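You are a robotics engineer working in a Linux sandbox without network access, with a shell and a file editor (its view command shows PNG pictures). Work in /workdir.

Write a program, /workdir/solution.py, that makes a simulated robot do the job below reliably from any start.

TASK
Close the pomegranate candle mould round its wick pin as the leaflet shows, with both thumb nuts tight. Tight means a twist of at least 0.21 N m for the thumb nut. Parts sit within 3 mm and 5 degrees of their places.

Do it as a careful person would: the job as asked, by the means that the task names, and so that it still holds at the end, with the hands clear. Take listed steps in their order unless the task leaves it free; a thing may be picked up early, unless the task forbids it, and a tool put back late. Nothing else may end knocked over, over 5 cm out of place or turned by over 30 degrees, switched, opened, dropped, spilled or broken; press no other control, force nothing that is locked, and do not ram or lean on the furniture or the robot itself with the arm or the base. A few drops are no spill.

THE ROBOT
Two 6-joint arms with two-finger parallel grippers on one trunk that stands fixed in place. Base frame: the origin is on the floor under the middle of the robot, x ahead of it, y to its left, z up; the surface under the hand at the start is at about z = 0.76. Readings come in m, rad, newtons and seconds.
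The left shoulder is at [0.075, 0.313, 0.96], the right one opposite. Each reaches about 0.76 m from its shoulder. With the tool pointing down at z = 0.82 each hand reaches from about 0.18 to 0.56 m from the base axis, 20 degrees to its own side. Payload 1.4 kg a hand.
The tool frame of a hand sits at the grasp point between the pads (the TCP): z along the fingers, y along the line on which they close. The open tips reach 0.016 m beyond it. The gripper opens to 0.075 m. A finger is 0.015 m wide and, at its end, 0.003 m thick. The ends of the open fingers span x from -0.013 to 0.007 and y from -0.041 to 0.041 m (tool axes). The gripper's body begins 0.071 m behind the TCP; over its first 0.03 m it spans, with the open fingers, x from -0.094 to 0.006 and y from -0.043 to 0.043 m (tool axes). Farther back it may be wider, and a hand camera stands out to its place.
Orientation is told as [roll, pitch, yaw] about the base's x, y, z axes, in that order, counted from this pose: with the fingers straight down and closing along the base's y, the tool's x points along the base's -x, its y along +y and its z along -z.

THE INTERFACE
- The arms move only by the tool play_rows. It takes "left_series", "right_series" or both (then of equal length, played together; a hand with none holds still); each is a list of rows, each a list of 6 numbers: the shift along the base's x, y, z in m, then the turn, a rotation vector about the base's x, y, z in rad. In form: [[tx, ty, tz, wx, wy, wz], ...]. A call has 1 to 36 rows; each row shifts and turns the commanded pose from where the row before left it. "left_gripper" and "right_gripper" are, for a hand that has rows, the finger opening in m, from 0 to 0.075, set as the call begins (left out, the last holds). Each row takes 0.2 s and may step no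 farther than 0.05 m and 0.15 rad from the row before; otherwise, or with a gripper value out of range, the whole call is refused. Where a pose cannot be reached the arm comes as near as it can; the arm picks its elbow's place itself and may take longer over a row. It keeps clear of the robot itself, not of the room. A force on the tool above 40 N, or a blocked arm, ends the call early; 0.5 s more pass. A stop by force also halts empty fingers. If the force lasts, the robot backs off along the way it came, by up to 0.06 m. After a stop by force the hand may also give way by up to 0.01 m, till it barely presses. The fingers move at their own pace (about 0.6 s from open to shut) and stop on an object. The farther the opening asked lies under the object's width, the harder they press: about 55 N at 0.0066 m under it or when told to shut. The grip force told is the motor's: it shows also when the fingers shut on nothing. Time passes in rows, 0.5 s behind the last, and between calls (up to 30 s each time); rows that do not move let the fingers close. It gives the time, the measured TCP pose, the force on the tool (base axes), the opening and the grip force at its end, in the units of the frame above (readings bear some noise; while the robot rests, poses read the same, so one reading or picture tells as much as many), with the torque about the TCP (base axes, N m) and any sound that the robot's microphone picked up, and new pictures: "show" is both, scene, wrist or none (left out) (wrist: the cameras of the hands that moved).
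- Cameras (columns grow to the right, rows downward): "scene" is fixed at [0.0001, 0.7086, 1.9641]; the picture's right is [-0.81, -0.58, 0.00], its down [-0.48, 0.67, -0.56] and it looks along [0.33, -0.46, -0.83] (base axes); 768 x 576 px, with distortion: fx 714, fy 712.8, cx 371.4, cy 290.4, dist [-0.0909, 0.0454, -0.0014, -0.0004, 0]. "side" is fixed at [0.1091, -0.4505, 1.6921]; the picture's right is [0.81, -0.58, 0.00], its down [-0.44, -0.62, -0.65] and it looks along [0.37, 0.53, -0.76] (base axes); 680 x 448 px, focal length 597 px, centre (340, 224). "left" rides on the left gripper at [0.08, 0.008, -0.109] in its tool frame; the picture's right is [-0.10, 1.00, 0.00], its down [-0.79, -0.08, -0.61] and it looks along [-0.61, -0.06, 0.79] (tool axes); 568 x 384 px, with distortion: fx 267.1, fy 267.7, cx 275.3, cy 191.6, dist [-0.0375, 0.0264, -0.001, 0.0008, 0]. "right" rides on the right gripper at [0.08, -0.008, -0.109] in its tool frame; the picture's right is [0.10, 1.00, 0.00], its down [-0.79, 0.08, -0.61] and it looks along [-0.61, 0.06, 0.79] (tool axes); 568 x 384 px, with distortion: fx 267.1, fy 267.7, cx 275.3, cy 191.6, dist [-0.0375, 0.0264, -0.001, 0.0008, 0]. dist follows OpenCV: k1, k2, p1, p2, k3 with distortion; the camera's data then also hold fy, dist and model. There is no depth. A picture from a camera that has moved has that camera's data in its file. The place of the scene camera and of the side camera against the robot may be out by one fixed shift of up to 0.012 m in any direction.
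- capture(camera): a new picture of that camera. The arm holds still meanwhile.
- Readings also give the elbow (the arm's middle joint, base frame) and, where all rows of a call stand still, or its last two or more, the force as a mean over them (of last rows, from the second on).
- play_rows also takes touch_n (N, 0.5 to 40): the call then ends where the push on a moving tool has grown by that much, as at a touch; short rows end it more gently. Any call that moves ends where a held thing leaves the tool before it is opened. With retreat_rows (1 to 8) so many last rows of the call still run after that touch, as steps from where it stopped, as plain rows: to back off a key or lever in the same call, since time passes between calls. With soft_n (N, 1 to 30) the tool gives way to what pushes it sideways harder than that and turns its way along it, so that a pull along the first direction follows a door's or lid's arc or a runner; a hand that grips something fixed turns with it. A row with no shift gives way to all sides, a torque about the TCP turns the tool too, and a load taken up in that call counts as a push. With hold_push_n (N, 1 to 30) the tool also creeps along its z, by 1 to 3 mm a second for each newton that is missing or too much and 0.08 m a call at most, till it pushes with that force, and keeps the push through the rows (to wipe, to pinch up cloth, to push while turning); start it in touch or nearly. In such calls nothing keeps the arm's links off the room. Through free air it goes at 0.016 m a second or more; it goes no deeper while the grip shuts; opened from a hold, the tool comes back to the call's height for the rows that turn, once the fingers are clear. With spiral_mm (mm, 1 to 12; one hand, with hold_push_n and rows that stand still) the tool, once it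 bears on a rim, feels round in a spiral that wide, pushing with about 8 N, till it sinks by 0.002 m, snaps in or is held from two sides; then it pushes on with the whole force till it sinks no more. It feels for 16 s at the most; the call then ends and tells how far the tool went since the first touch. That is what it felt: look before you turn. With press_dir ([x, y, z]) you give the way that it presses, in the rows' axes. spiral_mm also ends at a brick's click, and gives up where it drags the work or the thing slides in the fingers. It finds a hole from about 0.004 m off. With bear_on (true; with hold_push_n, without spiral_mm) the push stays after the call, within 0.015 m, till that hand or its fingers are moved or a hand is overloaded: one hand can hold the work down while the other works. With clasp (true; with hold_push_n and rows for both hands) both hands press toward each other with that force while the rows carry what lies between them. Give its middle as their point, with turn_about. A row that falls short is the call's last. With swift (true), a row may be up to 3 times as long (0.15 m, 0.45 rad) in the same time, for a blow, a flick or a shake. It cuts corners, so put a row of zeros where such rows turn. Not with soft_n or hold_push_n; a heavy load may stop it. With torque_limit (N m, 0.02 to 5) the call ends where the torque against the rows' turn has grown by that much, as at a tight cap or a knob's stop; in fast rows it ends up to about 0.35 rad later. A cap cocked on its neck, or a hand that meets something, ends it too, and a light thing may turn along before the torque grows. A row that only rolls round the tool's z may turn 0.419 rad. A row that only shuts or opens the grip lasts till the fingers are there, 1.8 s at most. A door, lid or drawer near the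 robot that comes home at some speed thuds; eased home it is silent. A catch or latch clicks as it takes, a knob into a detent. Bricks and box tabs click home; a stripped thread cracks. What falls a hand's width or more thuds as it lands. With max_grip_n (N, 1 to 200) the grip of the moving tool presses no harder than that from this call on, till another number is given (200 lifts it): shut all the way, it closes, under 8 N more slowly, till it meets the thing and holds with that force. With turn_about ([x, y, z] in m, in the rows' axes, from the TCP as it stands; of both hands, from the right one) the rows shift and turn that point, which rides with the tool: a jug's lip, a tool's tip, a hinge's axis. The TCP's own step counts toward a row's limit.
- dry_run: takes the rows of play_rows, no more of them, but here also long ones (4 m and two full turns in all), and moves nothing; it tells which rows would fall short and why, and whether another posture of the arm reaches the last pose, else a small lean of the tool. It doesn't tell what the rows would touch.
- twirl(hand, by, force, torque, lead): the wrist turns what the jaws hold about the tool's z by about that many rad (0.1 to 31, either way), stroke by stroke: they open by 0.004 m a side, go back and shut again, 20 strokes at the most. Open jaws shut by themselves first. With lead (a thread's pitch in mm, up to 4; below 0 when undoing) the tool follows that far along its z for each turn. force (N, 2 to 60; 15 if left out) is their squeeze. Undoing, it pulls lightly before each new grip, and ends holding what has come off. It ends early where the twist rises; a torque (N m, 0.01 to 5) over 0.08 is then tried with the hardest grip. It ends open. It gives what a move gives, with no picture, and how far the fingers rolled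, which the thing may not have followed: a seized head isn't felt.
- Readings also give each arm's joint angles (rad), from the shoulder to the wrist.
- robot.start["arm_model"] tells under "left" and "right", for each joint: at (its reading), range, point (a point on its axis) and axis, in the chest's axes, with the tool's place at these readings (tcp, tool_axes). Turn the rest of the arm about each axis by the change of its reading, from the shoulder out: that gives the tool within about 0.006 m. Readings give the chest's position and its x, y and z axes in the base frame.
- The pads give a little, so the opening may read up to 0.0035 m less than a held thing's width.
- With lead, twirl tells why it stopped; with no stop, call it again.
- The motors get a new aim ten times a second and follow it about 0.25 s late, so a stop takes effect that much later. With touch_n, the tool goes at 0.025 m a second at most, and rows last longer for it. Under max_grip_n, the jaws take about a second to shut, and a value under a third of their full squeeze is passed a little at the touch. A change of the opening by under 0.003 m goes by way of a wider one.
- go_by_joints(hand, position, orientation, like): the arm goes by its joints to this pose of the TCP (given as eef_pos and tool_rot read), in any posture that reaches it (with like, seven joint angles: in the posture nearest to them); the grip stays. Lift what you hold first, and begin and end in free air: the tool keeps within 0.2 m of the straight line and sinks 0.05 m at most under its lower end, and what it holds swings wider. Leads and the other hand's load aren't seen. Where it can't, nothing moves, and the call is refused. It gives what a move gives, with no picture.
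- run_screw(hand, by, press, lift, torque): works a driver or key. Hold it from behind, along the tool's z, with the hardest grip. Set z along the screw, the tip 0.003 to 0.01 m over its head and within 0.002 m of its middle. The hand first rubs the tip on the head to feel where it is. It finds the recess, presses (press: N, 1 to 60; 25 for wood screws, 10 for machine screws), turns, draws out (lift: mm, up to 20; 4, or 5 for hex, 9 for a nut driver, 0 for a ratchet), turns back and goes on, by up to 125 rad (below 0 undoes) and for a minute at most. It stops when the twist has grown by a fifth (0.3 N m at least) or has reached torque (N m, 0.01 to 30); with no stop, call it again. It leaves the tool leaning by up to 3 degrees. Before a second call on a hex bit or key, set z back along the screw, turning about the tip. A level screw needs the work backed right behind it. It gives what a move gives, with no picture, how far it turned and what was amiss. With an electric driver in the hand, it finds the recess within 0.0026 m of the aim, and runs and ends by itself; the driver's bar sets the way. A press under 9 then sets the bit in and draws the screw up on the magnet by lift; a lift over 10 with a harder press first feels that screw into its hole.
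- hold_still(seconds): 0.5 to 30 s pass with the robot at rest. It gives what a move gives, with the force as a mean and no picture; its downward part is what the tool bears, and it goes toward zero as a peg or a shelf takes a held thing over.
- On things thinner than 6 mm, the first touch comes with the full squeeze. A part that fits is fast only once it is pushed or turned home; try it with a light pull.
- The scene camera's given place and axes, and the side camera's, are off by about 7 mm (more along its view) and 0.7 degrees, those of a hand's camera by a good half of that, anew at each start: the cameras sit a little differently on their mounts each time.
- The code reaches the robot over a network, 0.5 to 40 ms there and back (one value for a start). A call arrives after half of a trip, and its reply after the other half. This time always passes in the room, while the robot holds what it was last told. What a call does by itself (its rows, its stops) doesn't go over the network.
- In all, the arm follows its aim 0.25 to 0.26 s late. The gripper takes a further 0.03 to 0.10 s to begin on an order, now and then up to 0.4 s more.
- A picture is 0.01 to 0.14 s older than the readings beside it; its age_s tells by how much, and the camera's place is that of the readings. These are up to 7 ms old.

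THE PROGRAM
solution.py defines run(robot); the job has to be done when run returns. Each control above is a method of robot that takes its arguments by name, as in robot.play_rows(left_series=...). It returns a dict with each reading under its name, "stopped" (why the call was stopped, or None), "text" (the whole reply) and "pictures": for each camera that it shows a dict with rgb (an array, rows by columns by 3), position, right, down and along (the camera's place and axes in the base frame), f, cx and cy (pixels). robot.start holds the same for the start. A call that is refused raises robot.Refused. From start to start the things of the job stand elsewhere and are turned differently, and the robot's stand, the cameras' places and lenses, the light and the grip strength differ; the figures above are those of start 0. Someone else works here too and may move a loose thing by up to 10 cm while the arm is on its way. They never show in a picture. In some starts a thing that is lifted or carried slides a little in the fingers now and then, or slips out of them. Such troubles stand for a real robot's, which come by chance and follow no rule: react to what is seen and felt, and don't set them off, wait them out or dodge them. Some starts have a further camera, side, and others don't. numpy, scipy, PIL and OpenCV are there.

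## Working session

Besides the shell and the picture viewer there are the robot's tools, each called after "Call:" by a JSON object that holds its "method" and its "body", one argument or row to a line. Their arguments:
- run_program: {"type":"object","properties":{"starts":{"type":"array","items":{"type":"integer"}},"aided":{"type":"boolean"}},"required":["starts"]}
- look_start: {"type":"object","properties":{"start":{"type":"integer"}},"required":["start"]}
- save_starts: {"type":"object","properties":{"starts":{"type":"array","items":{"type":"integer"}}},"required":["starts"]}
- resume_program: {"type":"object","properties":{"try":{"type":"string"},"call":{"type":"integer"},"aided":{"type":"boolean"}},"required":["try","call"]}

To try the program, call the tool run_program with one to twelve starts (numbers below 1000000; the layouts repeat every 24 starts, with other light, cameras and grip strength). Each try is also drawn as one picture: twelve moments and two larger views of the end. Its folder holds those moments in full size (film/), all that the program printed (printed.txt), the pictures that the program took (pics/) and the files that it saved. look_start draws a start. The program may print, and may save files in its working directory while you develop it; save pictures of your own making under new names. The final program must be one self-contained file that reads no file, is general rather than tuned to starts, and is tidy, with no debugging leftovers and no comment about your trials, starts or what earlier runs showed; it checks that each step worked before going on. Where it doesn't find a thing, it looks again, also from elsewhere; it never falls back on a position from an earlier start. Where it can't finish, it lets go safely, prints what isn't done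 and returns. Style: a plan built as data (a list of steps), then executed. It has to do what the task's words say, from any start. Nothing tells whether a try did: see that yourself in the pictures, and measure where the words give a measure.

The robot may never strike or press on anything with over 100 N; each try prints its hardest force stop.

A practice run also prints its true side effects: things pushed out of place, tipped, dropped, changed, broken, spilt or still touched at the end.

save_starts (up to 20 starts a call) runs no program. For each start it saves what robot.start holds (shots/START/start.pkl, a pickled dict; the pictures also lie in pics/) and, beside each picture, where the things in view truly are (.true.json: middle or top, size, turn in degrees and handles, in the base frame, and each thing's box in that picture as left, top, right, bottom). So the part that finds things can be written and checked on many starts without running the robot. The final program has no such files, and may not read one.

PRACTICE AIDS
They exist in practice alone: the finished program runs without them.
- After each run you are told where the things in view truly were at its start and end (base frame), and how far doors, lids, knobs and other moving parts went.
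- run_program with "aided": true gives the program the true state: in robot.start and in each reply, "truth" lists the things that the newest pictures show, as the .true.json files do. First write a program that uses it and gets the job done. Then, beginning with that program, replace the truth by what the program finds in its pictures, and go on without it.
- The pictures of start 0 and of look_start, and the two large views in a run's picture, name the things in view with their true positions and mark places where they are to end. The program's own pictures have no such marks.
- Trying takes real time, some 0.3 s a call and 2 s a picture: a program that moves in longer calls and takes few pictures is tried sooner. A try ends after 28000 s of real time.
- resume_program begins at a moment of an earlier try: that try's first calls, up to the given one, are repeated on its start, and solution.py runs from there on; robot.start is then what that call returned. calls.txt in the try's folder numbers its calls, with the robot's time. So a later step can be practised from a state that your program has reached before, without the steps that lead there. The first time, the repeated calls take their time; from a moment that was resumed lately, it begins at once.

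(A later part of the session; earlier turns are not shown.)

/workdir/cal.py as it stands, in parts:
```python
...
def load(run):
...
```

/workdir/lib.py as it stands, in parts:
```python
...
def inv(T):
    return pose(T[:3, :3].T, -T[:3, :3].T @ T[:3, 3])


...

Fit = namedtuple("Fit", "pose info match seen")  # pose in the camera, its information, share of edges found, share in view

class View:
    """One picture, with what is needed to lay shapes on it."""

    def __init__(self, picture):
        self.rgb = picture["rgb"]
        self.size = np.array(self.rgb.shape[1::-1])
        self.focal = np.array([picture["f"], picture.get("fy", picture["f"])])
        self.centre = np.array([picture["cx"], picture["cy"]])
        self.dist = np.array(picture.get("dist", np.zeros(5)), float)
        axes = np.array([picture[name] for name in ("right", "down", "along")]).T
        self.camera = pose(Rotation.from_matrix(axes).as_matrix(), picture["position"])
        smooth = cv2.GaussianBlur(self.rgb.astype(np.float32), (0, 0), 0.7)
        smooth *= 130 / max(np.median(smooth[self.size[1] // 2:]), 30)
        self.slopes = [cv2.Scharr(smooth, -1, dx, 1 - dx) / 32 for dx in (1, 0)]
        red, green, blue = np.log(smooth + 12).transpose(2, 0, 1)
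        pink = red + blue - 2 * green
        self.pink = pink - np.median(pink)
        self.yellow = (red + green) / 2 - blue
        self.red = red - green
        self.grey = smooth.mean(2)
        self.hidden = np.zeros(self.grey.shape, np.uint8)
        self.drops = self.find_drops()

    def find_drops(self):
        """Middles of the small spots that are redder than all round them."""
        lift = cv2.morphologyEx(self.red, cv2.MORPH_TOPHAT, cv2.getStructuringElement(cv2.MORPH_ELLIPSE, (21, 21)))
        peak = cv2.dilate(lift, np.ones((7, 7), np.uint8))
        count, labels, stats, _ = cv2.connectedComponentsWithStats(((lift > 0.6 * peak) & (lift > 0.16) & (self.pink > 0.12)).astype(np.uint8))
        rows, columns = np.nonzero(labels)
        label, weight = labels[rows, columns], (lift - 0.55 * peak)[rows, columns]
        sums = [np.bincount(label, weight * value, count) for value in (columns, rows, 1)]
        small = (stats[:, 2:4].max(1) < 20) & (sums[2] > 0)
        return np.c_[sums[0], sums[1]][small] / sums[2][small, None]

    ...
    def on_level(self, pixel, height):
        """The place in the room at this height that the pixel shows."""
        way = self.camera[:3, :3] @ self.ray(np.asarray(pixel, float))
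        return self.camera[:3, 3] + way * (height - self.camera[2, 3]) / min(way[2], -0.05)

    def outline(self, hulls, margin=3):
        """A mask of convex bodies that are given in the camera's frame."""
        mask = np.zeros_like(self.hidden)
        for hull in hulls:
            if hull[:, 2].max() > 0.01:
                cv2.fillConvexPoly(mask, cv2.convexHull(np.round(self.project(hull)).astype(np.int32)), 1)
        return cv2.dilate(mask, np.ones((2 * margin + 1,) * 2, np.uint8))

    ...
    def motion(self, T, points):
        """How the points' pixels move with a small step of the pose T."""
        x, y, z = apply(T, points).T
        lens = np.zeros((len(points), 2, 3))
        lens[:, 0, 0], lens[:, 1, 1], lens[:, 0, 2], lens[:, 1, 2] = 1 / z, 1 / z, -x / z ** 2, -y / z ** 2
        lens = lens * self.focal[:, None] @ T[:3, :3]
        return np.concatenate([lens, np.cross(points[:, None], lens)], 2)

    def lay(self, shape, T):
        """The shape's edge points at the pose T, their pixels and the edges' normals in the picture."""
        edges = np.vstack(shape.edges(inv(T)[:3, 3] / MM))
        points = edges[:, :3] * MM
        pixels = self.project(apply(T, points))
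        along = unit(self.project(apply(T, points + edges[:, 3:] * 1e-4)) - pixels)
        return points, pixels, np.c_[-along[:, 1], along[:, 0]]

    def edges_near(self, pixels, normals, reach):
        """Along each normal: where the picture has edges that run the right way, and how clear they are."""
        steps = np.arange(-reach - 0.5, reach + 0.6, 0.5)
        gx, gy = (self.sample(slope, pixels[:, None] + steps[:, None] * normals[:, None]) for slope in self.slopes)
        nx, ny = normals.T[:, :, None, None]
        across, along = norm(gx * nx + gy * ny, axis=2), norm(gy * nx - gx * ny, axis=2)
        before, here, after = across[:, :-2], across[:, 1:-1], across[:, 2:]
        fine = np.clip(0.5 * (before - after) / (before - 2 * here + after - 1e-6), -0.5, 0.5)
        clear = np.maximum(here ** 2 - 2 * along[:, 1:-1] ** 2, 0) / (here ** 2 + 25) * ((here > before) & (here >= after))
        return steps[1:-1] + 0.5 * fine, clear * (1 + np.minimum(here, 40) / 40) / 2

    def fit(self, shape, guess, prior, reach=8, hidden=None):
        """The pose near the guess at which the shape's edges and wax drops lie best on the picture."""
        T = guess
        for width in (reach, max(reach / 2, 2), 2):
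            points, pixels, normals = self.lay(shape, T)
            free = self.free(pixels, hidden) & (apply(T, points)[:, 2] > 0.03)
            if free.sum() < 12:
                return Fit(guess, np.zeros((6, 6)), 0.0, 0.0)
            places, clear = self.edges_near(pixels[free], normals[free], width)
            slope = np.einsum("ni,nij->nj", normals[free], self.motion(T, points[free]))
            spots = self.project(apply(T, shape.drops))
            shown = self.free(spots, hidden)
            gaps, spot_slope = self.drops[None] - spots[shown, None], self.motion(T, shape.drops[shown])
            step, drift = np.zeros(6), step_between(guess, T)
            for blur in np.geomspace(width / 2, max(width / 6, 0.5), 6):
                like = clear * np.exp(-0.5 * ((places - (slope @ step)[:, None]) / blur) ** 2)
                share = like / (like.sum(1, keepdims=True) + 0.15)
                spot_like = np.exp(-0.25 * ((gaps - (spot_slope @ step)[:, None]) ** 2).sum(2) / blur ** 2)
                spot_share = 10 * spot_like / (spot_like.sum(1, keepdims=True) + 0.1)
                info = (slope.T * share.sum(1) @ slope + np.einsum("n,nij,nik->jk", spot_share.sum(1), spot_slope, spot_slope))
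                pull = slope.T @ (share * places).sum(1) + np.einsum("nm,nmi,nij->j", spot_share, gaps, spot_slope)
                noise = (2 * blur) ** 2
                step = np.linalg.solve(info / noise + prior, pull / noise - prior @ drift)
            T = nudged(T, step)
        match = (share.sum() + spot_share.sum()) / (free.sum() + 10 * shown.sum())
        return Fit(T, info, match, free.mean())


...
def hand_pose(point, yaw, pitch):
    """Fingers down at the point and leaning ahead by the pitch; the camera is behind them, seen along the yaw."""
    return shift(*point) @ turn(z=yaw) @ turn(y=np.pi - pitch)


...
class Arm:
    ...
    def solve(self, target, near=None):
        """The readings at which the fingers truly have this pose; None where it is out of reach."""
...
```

View /workdir/v/a.png

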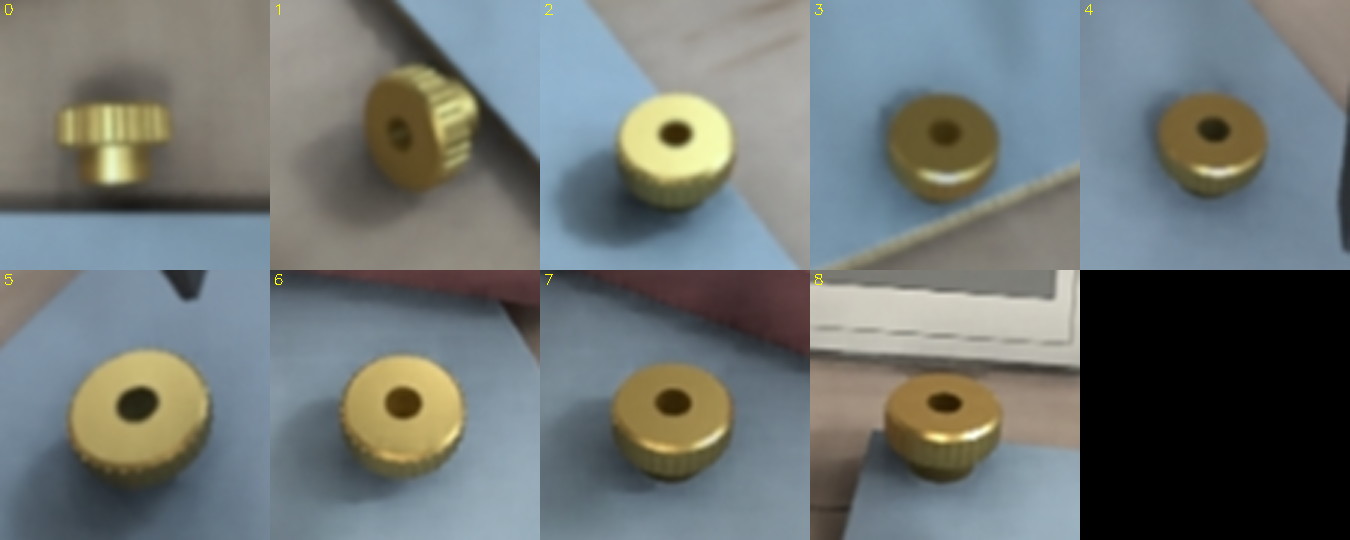

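```bash
cd /workdir && cat > src/00_head.py <<'E'
"""Close the pomegranate candle mould round its wick pin and tighten both thumb nuts.

The hands' cameras find each part by laying a model of its edges on their pictures. The same
pictures correct what the soft joints report. Every grasp is chosen so that the part can be set
down as it has to be, if need be by way of a rest on the table.
"""
from collections import namedtuple
from dataclasses import dataclass, replace
from itertools import permutations

import cv2
import numpy as np
from numpy.linalg import inv, norm
from scipy.spatial.transform import Rotation

MM, DEG = 1e-3, np.pi / 180
TABLE = 0.76


class Setback(Exception):
    """A step did not work out."""
E
cat > src/10_geometry.py <<'E'


# ---------------------------------------------------------------- geometry
# A pose is a 4 x 4 matrix; a step is a shift and a rotation vector.

def rot(vector):
    return cv2.Rodrigues(np.asarray(vector, float))[0]


def rotvec(matrix):
    return Rotation.from_matrix(matrix.reshape(-1, 3, 3)).as_rotvec().reshape(matrix.shape[:-1])


def pose(matrix, point=(0, 0, 0)):
    result = np.eye(4)
    result[:3, :3], result[:3, 3] = matrix, point
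    return result


def shift(x=0.0, y=0.0, z=0.0):
    return pose(np.eye(3), (x, y, z))


def turn(x=0.0, y=0.0, z=0.0):
    return pose(rot((x, y, z)))


def spins(count):
    return np.array([turn(z=2 * np.pi * i / count) for i in range(count)])


def apply(T, points):
    return np.asarray(points, float) @ T[:3, :3].T + T[:3, 3]


def nudged(T, step):
    """T after a step in its own axes."""
    return T @ pose(rot(step[3:]), step[:3])


def step_between(A, B):
    """The step from A to B in the axes of A."""
    D = inv(A) @ B
    return np.r_[D[:3, 3], rotvec(D[:3, :3])]


def gap_between(A, B):
    """The step from A to B in the base's axes, as a row takes it."""
    return np.concatenate([B[..., :3, 3] - A[..., :3, 3], rotvec(B[..., :3, :3] @ A[..., :3, :3].swapaxes(-1, -2))], -1)


def unit(vector):
    return np.asarray(vector, float) / (norm(vector, axis=-1, keepdims=True) + 1e-12)


def heading(vector):
    return np.arctan2(vector[..., 1], vector[..., 0])


def tilt(T):
    return np.arccos(np.clip(T[2, 2], -1, 1))


def upright(T):
    return shift(*T[:3, 3]) @ turn(z=heading(T[:3, 0]))


def hand_pose(point, yaw, pitch):
    """Fingers down at the point and leaning ahead by the pitch; the camera is behind them, seen along the yaw."""
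    return shift(*point) @ turn(z=yaw) @ turn(y=np.pi - pitch)


def spread(millimetres, degrees):
    """How well a pose is known along and about its three axes."""
    return np.r_[np.ones(3) * millimetres * MM, np.ones(3) * degrees * DEG]


def stiffness(millimetres, degrees):
    return np.diag(spread(millimetres, degrees) ** -2.0)
E
cat > src/20_shapes.py <<'E'


# ---------------------------------------------------------------- the parts' shapes
# A part's frame has its origin in the middle of its underside and z upward. Its sizes are in mm.
# An edge is a row of points with their directions; which edges show depends on where the eye is.

PLATE_TOP, STUD_TOP, STUD_X = 14.0, 85.0, 46.2
LOWER_TOP, UPPER_TOP, CAVITY_FLOOR = 34.0, 30.0, 12.0
NUT_TOP, HOLDER_TOP, PIN_LENGTH = 18.0, 22.0, 85.0


def line(a, b, count):
    a, b = np.array(a, float), np.array(b, float)
    return np.c_[a + np.linspace(0, 1, count)[:, None] * (b - a), np.tile(unit(b - a), (count, 1))]


def ring(x, z, radius, count, facing=None, least=0.0):
    """A level circle, or only the part of it whose outside faces the given way."""
    angle = np.arange(count) * 2 * np.pi / count
    out = np.c_[np.cos(angle), np.sin(angle), 0 * angle]
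    edge = np.c_[(x, 0, z) + radius * out, -out[:, 1], out[:, 0], out[:, 2]]
    return edge if facing is None else edge[out[:, :2] @ unit(facing[:2]) > least]


def rim(length, width, z, corner, count, eye=None):
    """A level rectangle without its corners, or only the sides that the eye looks at."""
    edges = [np.zeros((0, 6))]
    for sx, sy in ((1, 0), (-1, 0), (0, 1), (0, -1)):
        middle = np.array([sx * length, sy * width, z])
        half = np.array([sy * (length - corner), sx * (width - corner), 0])
        if eye is None or (eye - middle) @ (sx, sy, 0) > 0.2 * abs(eye[2] - z):
            edges.append(line(middle - half, middle + half, int(count * norm(half) / length) + 2))
    return np.vstack(edges)


def flanks(x, radius, low, high, eye, count):
    """The two outlines of an upright rod."""
    side = radius * unit([-eye[1], eye[0] - x])
    return np.vstack([line((x + s[0], s[1], low), (x + s[0], s[1], high), count) for s in (side, -side)])


def drum(radius, low, high, eye, count):
    """The whole outline of an upright cylinder."""
    top, bottom = ring(0, high, radius, count), ring(0, low, radius, count)
    facing = top[:, :2] @ eye[:2] > radius ** 2
    sides = flanks(0, radius, low + 2, high - 2, eye, int(4.5 * norm(unit(eye)[:2])))
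    return np.vstack([top[facing != (eye[2] > high)], bottom[facing != (eye[2] < low)], sides])


def plate_edges(eye):
    edges = [rim(80, 49.8, PLATE_TOP, 4, 26)]
    for x in (STUD_X, -STUD_X):
        to_eye = eye - (x, 0, 0)
        edges += [flanks(x, 3.9, PLATE_TOP + 2, STUD_TOP - 3, eye, 19), ring(x, STUD_TOP - 1, 3.4, 12, -to_eye, 0.3),
                  ring(x, PLATE_TOP, 3.9, 12, to_eye, 0.3)]
    return edges


def half_edges(eye, top, middle):
    return [rim(61.1, 29, top, 6, 26), rim(61.1, 29, 0.8, 6, 14, eye), ring(STUD_X, top, 4.65, 20),
            ring(-STUD_X, top, 4.65, 20), ring(0, top, middle, int(middle + 24))]


def nut_edges(eye):
    boss = drum(9, 0, 8.9, eye, 24)
    past_head = boss[:, :2] + (eye[:2] - boss[:, :2]) * (9 - boss[:, 2:3]) / np.maximum(eye[2] - boss[:, 2:3], 1)
    holes = [ring(0, z, 4.25, 16) for z, way in ((NUT_TOP, 1), (0, -1)) if way * unit(eye - (0, 0, z))[2] > 0.15]
    return [drum(14, 8.9, NUT_TOP - 1, eye, 40), boss[(norm(past_head, axis=1) > 15) | (eye[2] < 9)]] + holes


def holder_edges(eye):
    return [rim(16, 16, HOLDER_TOP, 2, 10), rim(16, 16, 0, 2, 8, eye), ring(0, HOLDER_TOP, 2.8, 12, eye, -0.6)]


def pin_edges(eye):
    return [flanks(0, 1.45, 2, PIN_LENGTH - 2, eye, 28), ring(0, 0.3, 1.2, 24, eye, 0.8), ring(0, PIN_LENGTH - 0.3, 1.2, 24, -eye, 0.8)]


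def box(length, width, top, x=0.0):
    return np.array([(x - length, -width, 0), (x + length, width, top)]) * MM


def corners(length, width, top):
    return np.array([(x, y, z) for x in (length, -length) for y in (width, -width) for z in (0, top)]) * MM


def grasps(places, leans, reach, yaws=(0,)):
    """The hand's poses in a part's frame: the point so far beyond the TCP lies at one of the places."""
    return np.array([hand_pose(np.array(place) * MM, yaw, lean * DEG) @ shift(z=-reach * MM)
                     for place in places for yaw in yaws for lean in leans])


@dataclass(eq=False)
class Shape:
    name: str
    edges: object
    hull: object = None  # corners of a convex body round it
    boxes: tuple = ()  # the room that it takes up
    drops: object = ()  # wax drops on it
    colour: str = ""
    lies: tuple = ((0, 360),)  # ways to lie on a table: its tilt, and after what turn it looks the same again
    twins: object = None  # turns that map it on itself
    grasps: object = None
    width: float = 0.0
    screens: tuple = ()  # what stands round it: poses in its frame, each with a box

    def rests(self, every):
        """Poses in which it lies on the level z = 0, its middle over the origin, every so many degrees."""
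        result = []
        for lean, period in self.lies:
            points = apply(turn(y=lean * DEG), self.hull)
            resting = shift(-points[:, 0].mean(), 0, -points[:, 2].min()) @ turn(y=lean * DEG)
            result += [turn(z=yaw * DEG) @ resting for yaw in range(0, max(period, 1), every)]
        return np.array(result)


LEANS = range(-30, 50, 5)
PLATE = Shape("clamp plate", plate_edges, corners(80, 50, PLATE_TOP),
              (box(80, 50, PLATE_TOP), box(4, 4, STUD_TOP, STUD_X), box(4, 4, STUD_TOP, -STUD_X)),
              np.array([(-20.3, -38.9, PLATE_TOP), (-11.3, -41.8, PLATE_TOP), (68.4, 20.5, PLATE_TOP)]) * MM)
LOWER = Shape("lower mould half", lambda eye: half_edges(eye, LOWER_TOP, 23), corners(61, 29, LOWER_TOP), (box(61, 29, LOWER_TOP),),
              colour="pink", lies=((0, 180),), twins=spins(2), width=58 * MM,
              grasps=grasps([(x, 0, 23) for x in (0, -12, 12)], LEANS, 0, (0, np.pi)))
UPPER = Shape("upper mould half", lambda eye: half_edges(eye, UPPER_TOP, 12.2), corners(61, 29, UPPER_TOP), (box(61, 29, UPPER_TOP),),
              np.array([(18.2, -11.8, UPPER_TOP), (22.1, -18.9, UPPER_TOP), (-17.1, 14.3, UPPER_TOP)]) * MM,
              colour="pink", twins=spins(1), width=58 * MM, grasps=grasps([(x, 0, 21) for x in (0, -12, 12)], LEANS, 0, (0, np.pi)))
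NUT = Shape("thumb nut", nut_edges, np.vstack([ring(0, z, r, 12)[:, :3] for z, r in ((0, 9), (9, 14), (NUT_TOP, 14))]) * MM,
            (box(12.5, 12.5, NUT_TOP),), colour="yellow", lies=((0, 0), (62, 360), (90, 360), (180, 0)), twins=spins(36),
            width=28 * MM, grasps=grasps([(0, 0, 13)], LEANS, 9.5))
HOLDER = Shape("pin holder", holder_edges, corners(16, 16, HOLDER_TOP), (box(16, 16, HOLDER_TOP),), colour="yellow", lies=((0, 90),))
PIN = Shape("wick pin", pin_edges, corners(1.5, 1.5, PIN_LENGTH), (box(1.5, 1.5, PIN_LENGTH),), lies=((90, 180),), twins=spins(36),
            width=3 * MM, grasps=grasps([(0, 0, 55)], LEANS, 0))

# The hand, in the tool's frame. A finger's y counts from its pad.
FINGER = np.array([(7, 2, 16), (7, 25, -54), (7, 0, 16), (7, 0, -75), (-6, 2, 16), (-60, 20, -46), (-6, 0, 16), (-60, 0, -46),
                   (7, 25, -75), (-80, 0, -75), (-80, 22, -75)]) * MM
FINGER_EDGES = (((7, 24.6, -55.6), (6, 7.7, -12), 0.3, 12), ((6, 7.7, -12), (7.8, 1.1, 16), 0.1, 10),
                ((-56.2, 2.3, -42.8), (-5.4, -0.4, 15.6), 0.3, 14), ((-5.4, -0.4, 15.6), (7.8, 1.1, 16), 0.2, 5))
PALM = np.array([(x, y, z) for x in (9, -94) for y in (46, -46) for z in (-66, -100)]) * MM
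CAMERA_AT, CAMERA_SIZE = np.array([80, 0, -109]) * MM, 40 * MM


def both_fingers(points, opening):
    return [(np.asarray(points) + (0, opening / 2, 0)) * (1, side, 1) for side in (1, -1)]


def finger_shape(opening):
    edges = [line(a + first * (b - a), a + 0.9 * (b - a), count)
             for *ends, first, count in FINGER_EDGES for a, b in both_fingers(ends, opening / MM)]
    return Shape("fingers", lambda eye: edges)


def hand_body(opening):
    """Points all over the underside of the hand, and how far each should keep from things."""
    fingers = [np.linspace(finger[i], finger[i + 1], 14) for finger in both_fingers(FINGER, opening) for i in (0, 2, 4, 6)]
    palm = np.linspace(np.linspace(PALM[0], PALM[2], 9), np.linspace(PALM[4], PALM[6], 9), 9)
    fingers, palm = np.vstack(fingers), np.vstack(palm)
    return np.vstack([fingers, palm, CAMERA_AT]), np.r_[np.zeros(len(fingers)), np.full(len(palm), 5 * MM), CAMERA_SIZE]
E
cat > src/30_vision.py <<'E'


# ---------------------------------------------------------------- seeing

Fit = namedtuple("Fit", "pose info match seen")  # pose in the camera, its information, share of edges found, share in view
NO_FIT = Fit(np.eye(4), np.zeros((6, 6)), 0.0, 0.0)


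def unscreened(shape, points, eye):
    """Which of the shape's points the things round it leave in sight of the eye."""
    clear = np.ones(len(points), bool)
    for T, ends in shape.screens:
        start = apply(inv(T), eye)
        near, far = np.sort((ends[:, None] - start) / (apply(inv(T), points) - start + 1e-9), 0)
        clear &= near.max(1) > np.minimum(far.min(1), 0.98)
    return clear


class View:
    """One picture, with what is needed to lay shapes on it."""

    def __init__(self, picture):
        self.rgb = picture["rgb"]
        self.size = np.array(self.rgb.shape[1::-1])
        self.focal = np.array([picture["f"], picture.get("fy", picture["f"])])
        self.centre = np.array([picture["cx"], picture["cy"]])
        self.dist = np.array(picture.get("dist", np.zeros(5)), float)
        axes = np.array([picture[name] for name in ("right", "down", "along")]).T
        self.camera = pose(Rotation.from_matrix(axes).as_matrix(), picture["position"])
        self.hidden = np.zeros(self.rgb.shape[:2], bool)
        smooth = cv2.GaussianBlur(self.rgb.astype(np.float32), (0, 0), 0.7)
        smooth *= 130 / max(np.median(smooth[self.size[1] // 2:]), 30)
        gx, gy = self.slopes = [cv2.Scharr(smooth, -1, dx, 1 - dx) / 32 for dx in (1, 0)]
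        grain = np.dstack([(gx * gx - gy * gy).sum(2), 2 * (gx * gy).sum(2)]) / ((gx * gx + gy * gy).sum(2, keepdims=True) + 50)
        self.grain = cv2.GaussianBlur(grain, (0, 0), 1.2)
        red, green, blue = np.log(smooth + 12).transpose(2, 0, 1)
        pink, yellow = (tint - np.median(tint) for tint in (red + blue - 2 * green, (red + green) / 2 - blue))
        self.colours = {"pink": pink > 0.16, "yellow": (yellow - pink > 0.25) & (yellow > 0.12)}
        self.drops = self.find_drops(red - green, pink)

    @staticmethod
    def find_drops(redness, pink):
        """Middles of the small spots that are redder than all round them."""
        lift = cv2.morphologyEx(redness, cv2.MORPH_TOPHAT, cv2.getStructuringElement(cv2.MORPH_ELLIPSE, (21, 21)))
        peak = cv2.dilate(lift, np.ones((7, 7), np.uint8))
        count, labels, stats, _ = cv2.connectedComponentsWithStats(np.uint8((lift > 0.6 * peak) & (lift > 0.16) & (pink > 0.12)))
        rows, columns = np.nonzero(labels)
        label, weight = labels[rows, columns], (lift - 0.55 * peak)[rows, columns]
        sums = [np.bincount(label, weight * value, count) for value in (columns, rows, 1)]
        small = (stats[:, 2:4].max(1) < 20) & (sums[2] > 0)
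        return np.c_[sums[0], sums[1]][small] / sums[2][small, None]

    def project(self, points):
        x, y = np.clip(points[..., :2] / np.maximum(points[..., 2:], 0.01), -3, 3).T
        k1, k2, p1, p2, k3 = self.dist
        r = np.minimum(x * x + y * y, 2)
        gain = 1 + r * (k1 + r * (k2 + r * k3))
        bent = np.stack([x * gain + 2 * p1 * x * y + p2 * (r + 2 * x * x), y * gain + p1 * (r + 2 * y * y) + 2 * p2 * x * y], -1)
        return bent * self.focal + self.centre

    def ray(self, pixel):
        point = np.r_[(pixel - self.centre) / self.focal, 1]
        for _ in range(4):
            point[:2] += (pixel - self.project(point)) / self.focal
        return unit(point)

    def on_level(self, pixel, height):
        """The place in the room at this height that the pixel shows."""
        way = self.camera[:3, :3] @ self.ray(pixel)
        return self.camera[:3, 3] + way * (height - self.camera[2, 3]) / min(way[2], -0.05)

    def outline(self, hulls, margin):
        """A mask of convex bodies that are given in the camera's frame."""
        mask = np.zeros(self.hidden.shape, np.uint8)
        for hull in hulls:
            cv2.fillConvexPoly(mask, cv2.convexHull(np.round(self.project(hull)).astype(np.int32)), 1)
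        return cv2.dilate(mask, np.ones((2 * margin + 1,) * 2, np.uint8)) > 0

    def at(self, image, pixels):
        columns, rows = np.moveaxis(np.clip(np.round(pixels).astype(int), 0, self.size - 1), -1, 0)
        return image[rows, columns]

    def free(self, pixels):
        return ((pixels > 2) & (pixels < self.size - 3)).all(-1) & ~self.at(self.hidden, pixels)

    def shown(self, shape, T, points):
        seen = apply(T, points)
        return self.free(self.project(seen)) & (seen[:, 2] > 0.03) & unscreened(shape, points, inv(T)[:3, 3])

    def motion(self, T, points):
        """How the points' pixels move with a small step of the pose T."""
        x, y, z = apply(T, points).T
        lens = np.zeros((len(points), 2, 3))
        lens[:, 0, 0], lens[:, 1, 1], lens[:, 0, 2], lens[:, 1, 2] = 1 / z, 1 / z, -x / z ** 2, -y / z ** 2
        lens = lens * self.focal[:, None] @ T[:3, :3]
        return np.concatenate([lens, np.cross(points[:, None], lens)], 2)

    def lay(self, shape, T):
        """The shape's edge points at the pose T, their pixels and the edges' normals in the picture."""
        edges = np.vstack(shape.edges(inv(T)[:3, 3] / MM))
        points = edges[:, :3] * MM
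        pixels = self.project(apply(T, points))
        along = unit(self.project(apply(T, points + edges[:, 3:] * 1e-4)) - pixels)
        return points, pixels, np.c_[-along[:, 1], along[:, 0]]

    def edges_near(self, pixels, normals, reach):
        """Along each normal: where the picture has edges that run the right way, and how clear they are."""
        steps = np.arange(-reach - 0.5, reach + 0.6, 0.5)
        probes = np.float32(pixels[:, None] + steps[:, None] * normals[:, None])
        gx, gy = (cv2.remap(slope, probes, None, cv2.INTER_CUBIC, borderMode=cv2.BORDER_REPLICATE) for slope in self.slopes)
        nx, ny = normals.T[:, :, None, None]
        across, along = norm(gx * nx + gy * ny, axis=2), norm(gy * nx - gx * ny, axis=2)
        before, here, after = across[:, :-2], across[:, 1:-1], across[:, 2:]
        fine = np.clip(0.5 * (before - after) / (before - 2 * here + after - 1e-6), -0.5, 0.5)
        clear = np.maximum(here ** 2 - 2 * along[:, 1:-1] ** 2, 0) / (here ** 2 + 25) * ((here > before) & (here >= after))
        return steps[1:-1] + 0.5 * fine, clear * (1 + np.minimum(here, 40) / 40) / 2

    def fit(self, shape, guess, prior, reach):
        """The pose near the guess at which the shape's edges and wax drops lie best on the picture."""
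        T, drops = guess, np.reshape(shape.drops, (-1, 3))
        for width in (reach, max(reach / 2, 2), 2):
            points, pixels, normals = self.lay(shape, T)
            shown, spots = self.shown(shape, T, points), drops[self.shown(shape, T, drops)]
            if shown.sum() < 10:
                return NO_FIT
            places, clear = self.edges_near(pixels[shown], normals[shown], width)
            slope = np.einsum("ni,nij->nj", normals[shown], self.motion(T, points[shown]))
            gaps, spot_slope = self.drops - self.project(apply(T, spots))[:, None], self.motion(T, spots)
            step, drift = np.zeros(6), step_between(guess, T)
            for blur in np.geomspace(width / 2, max(width / 6, 0.5), 6):
                like = clear * np.exp(-0.5 * ((places - (slope @ step)[:, None]) / blur) ** 2)
                share = like / (like.sum(1, keepdims=True) + 0.15)
                spot_like = np.exp(-0.25 * ((gaps - (spot_slope @ step)[:, None]) ** 2).sum(2) / blur ** 2)
                spot_share = 10 * spot_like / (spot_like.sum(1, keepdims=True) + 0.1)
                info = slope.T * share.sum(1) @ slope + np.einsum("n,nij,nik->jk", spot_share.sum(1), spot_slope, spot_slope)
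                pull = slope.T @ (share * places).sum(1) + np.einsum("nm,nmi,nij->j", spot_share, gaps, spot_slope)
                noise = (2 * blur) ** 2
                step = np.linalg.solve(info / noise + prior, pull / noise - prior @ drift)
            T = nudged(T, step)
        return Fit(T, info, (share.sum() + spot_share.sum()) / (shown.sum() + 10 * len(spots)), shown.mean())

    def guesses(self, shape):
        """Poses in the room at which the shape might lie, by its colour or by two of its wax drops."""
        if not shape.colour:
            a, b = shape.drops[[0, -1]]
            places = [self.on_level(pixel, TABLE + a[2]) for pixel in self.drops]
            return [shift(*(p + q) / 2) @ turn(z=heading(q - p) - heading(b - a)) @ shift(*-(a + b) / 2)
                    for p, q in permutations(places, 2) if abs(norm(q - p) / norm(b - a) - 1) < 0.2]
        mask = cv2.morphologyEx(np.uint8(self.colours[shape.colour] & ~self.hidden), cv2.MORPH_OPEN, np.ones((3, 3), np.uint8))
        _, _, stats, middles = cv2.connectedComponentsWithStats(mask)
        size, result = np.ptp(shape.hull, axis=0), []
        for area, pixel in zip(stats[1:, 4], middles[1:]):
            place = self.on_level(pixel, TABLE + 5 * MM + size[2] / 2)
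            if 0.15 < area * (norm(place - self.camera[:3, 3]) / self.focal[0]) ** 2 / (size[0] * size[1]) < 5:
                result += list(shift(*place[:2], TABLE + 5 * MM) @ shape.rests(int(0.5 / size[0])))
        return result

    def slide(self, shape, T):
        """The pose T, slid over the picture to where the grain suits its edges best, and a score for that."""
        points, pixels, normals = self.lay(shape, T)
        clear = unscreened(shape, points, inv(T)[:3, 3])[::2]
        middle = self.project(apply(T, shape.hull.mean(0)))
        slides = np.mgrid[-12:13, -12:13].reshape(2, -1).T * max(np.ptp(pixels, axis=0).max() / 60, 1)
        probes = pixels[::2] + slides[:, None]
        nx, ny = normals[::2].T
        scores = ((self.at(self.grain, probes) * np.c_[nx * nx - ny * ny, 2 * nx * ny]).sum(2) * self.free(probes) * clear).mean(1)
        return scores.max(), turn(*np.cross(self.ray(middle), self.ray(middle + slides[scores.argmax()]))) @ T

    def search(self, shape, guesses):
        """Fits of the shape that start from the most promising of many rough poses in the room."""
        ranked = sorted((self.slide(shape, inv(self.camera) @ T) for T in guesses), key=lambda item: -item[0])
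        fits = [self.fit(shape, T, stiffness(10, 5), 6) for _, T in ranked[:16]]
        return [self.fit(shape, fit.pose, stiffness(10, 5), 2) for fit in fits if fit.match]

    def coloured(self, shape, T):
        """The share of the shape's picture that has its colour."""
        inside = self.outline([apply(T, shape.hull)], 0) & ~self.hidden
        return (self.colours[shape.colour] & inside).sum() / (inside.sum() + 1) if shape.colour else 1.0
E
python3 - <<'E'
import pickle,numpy as np
s=pickle.load(open('/workdir/shots/0/start.pkl','rb'))
print(np.array(s['arm_model']['left']['range']).round(2).tolist(), s['arm_model']['left']['axis'])
E
```

```text
[[-2.58, 3.02], [-1.54, 2.06], [0.0, 0.0], [0.03, 3.05], [-1.54, 1.54], [0.03, 3.11], [-2.06, 2.06]] [[0.0, 0.0, -1.0], [-0.6487, 0.761, 0.0], [0.0, 0.0, 0.0], [-0.6487, 0.761, 0.0], [-0.6487, 0.761, 0.0], [0.761, 0.6487, 0.0027], [0.0003, -0.0044, 1.0]]
```

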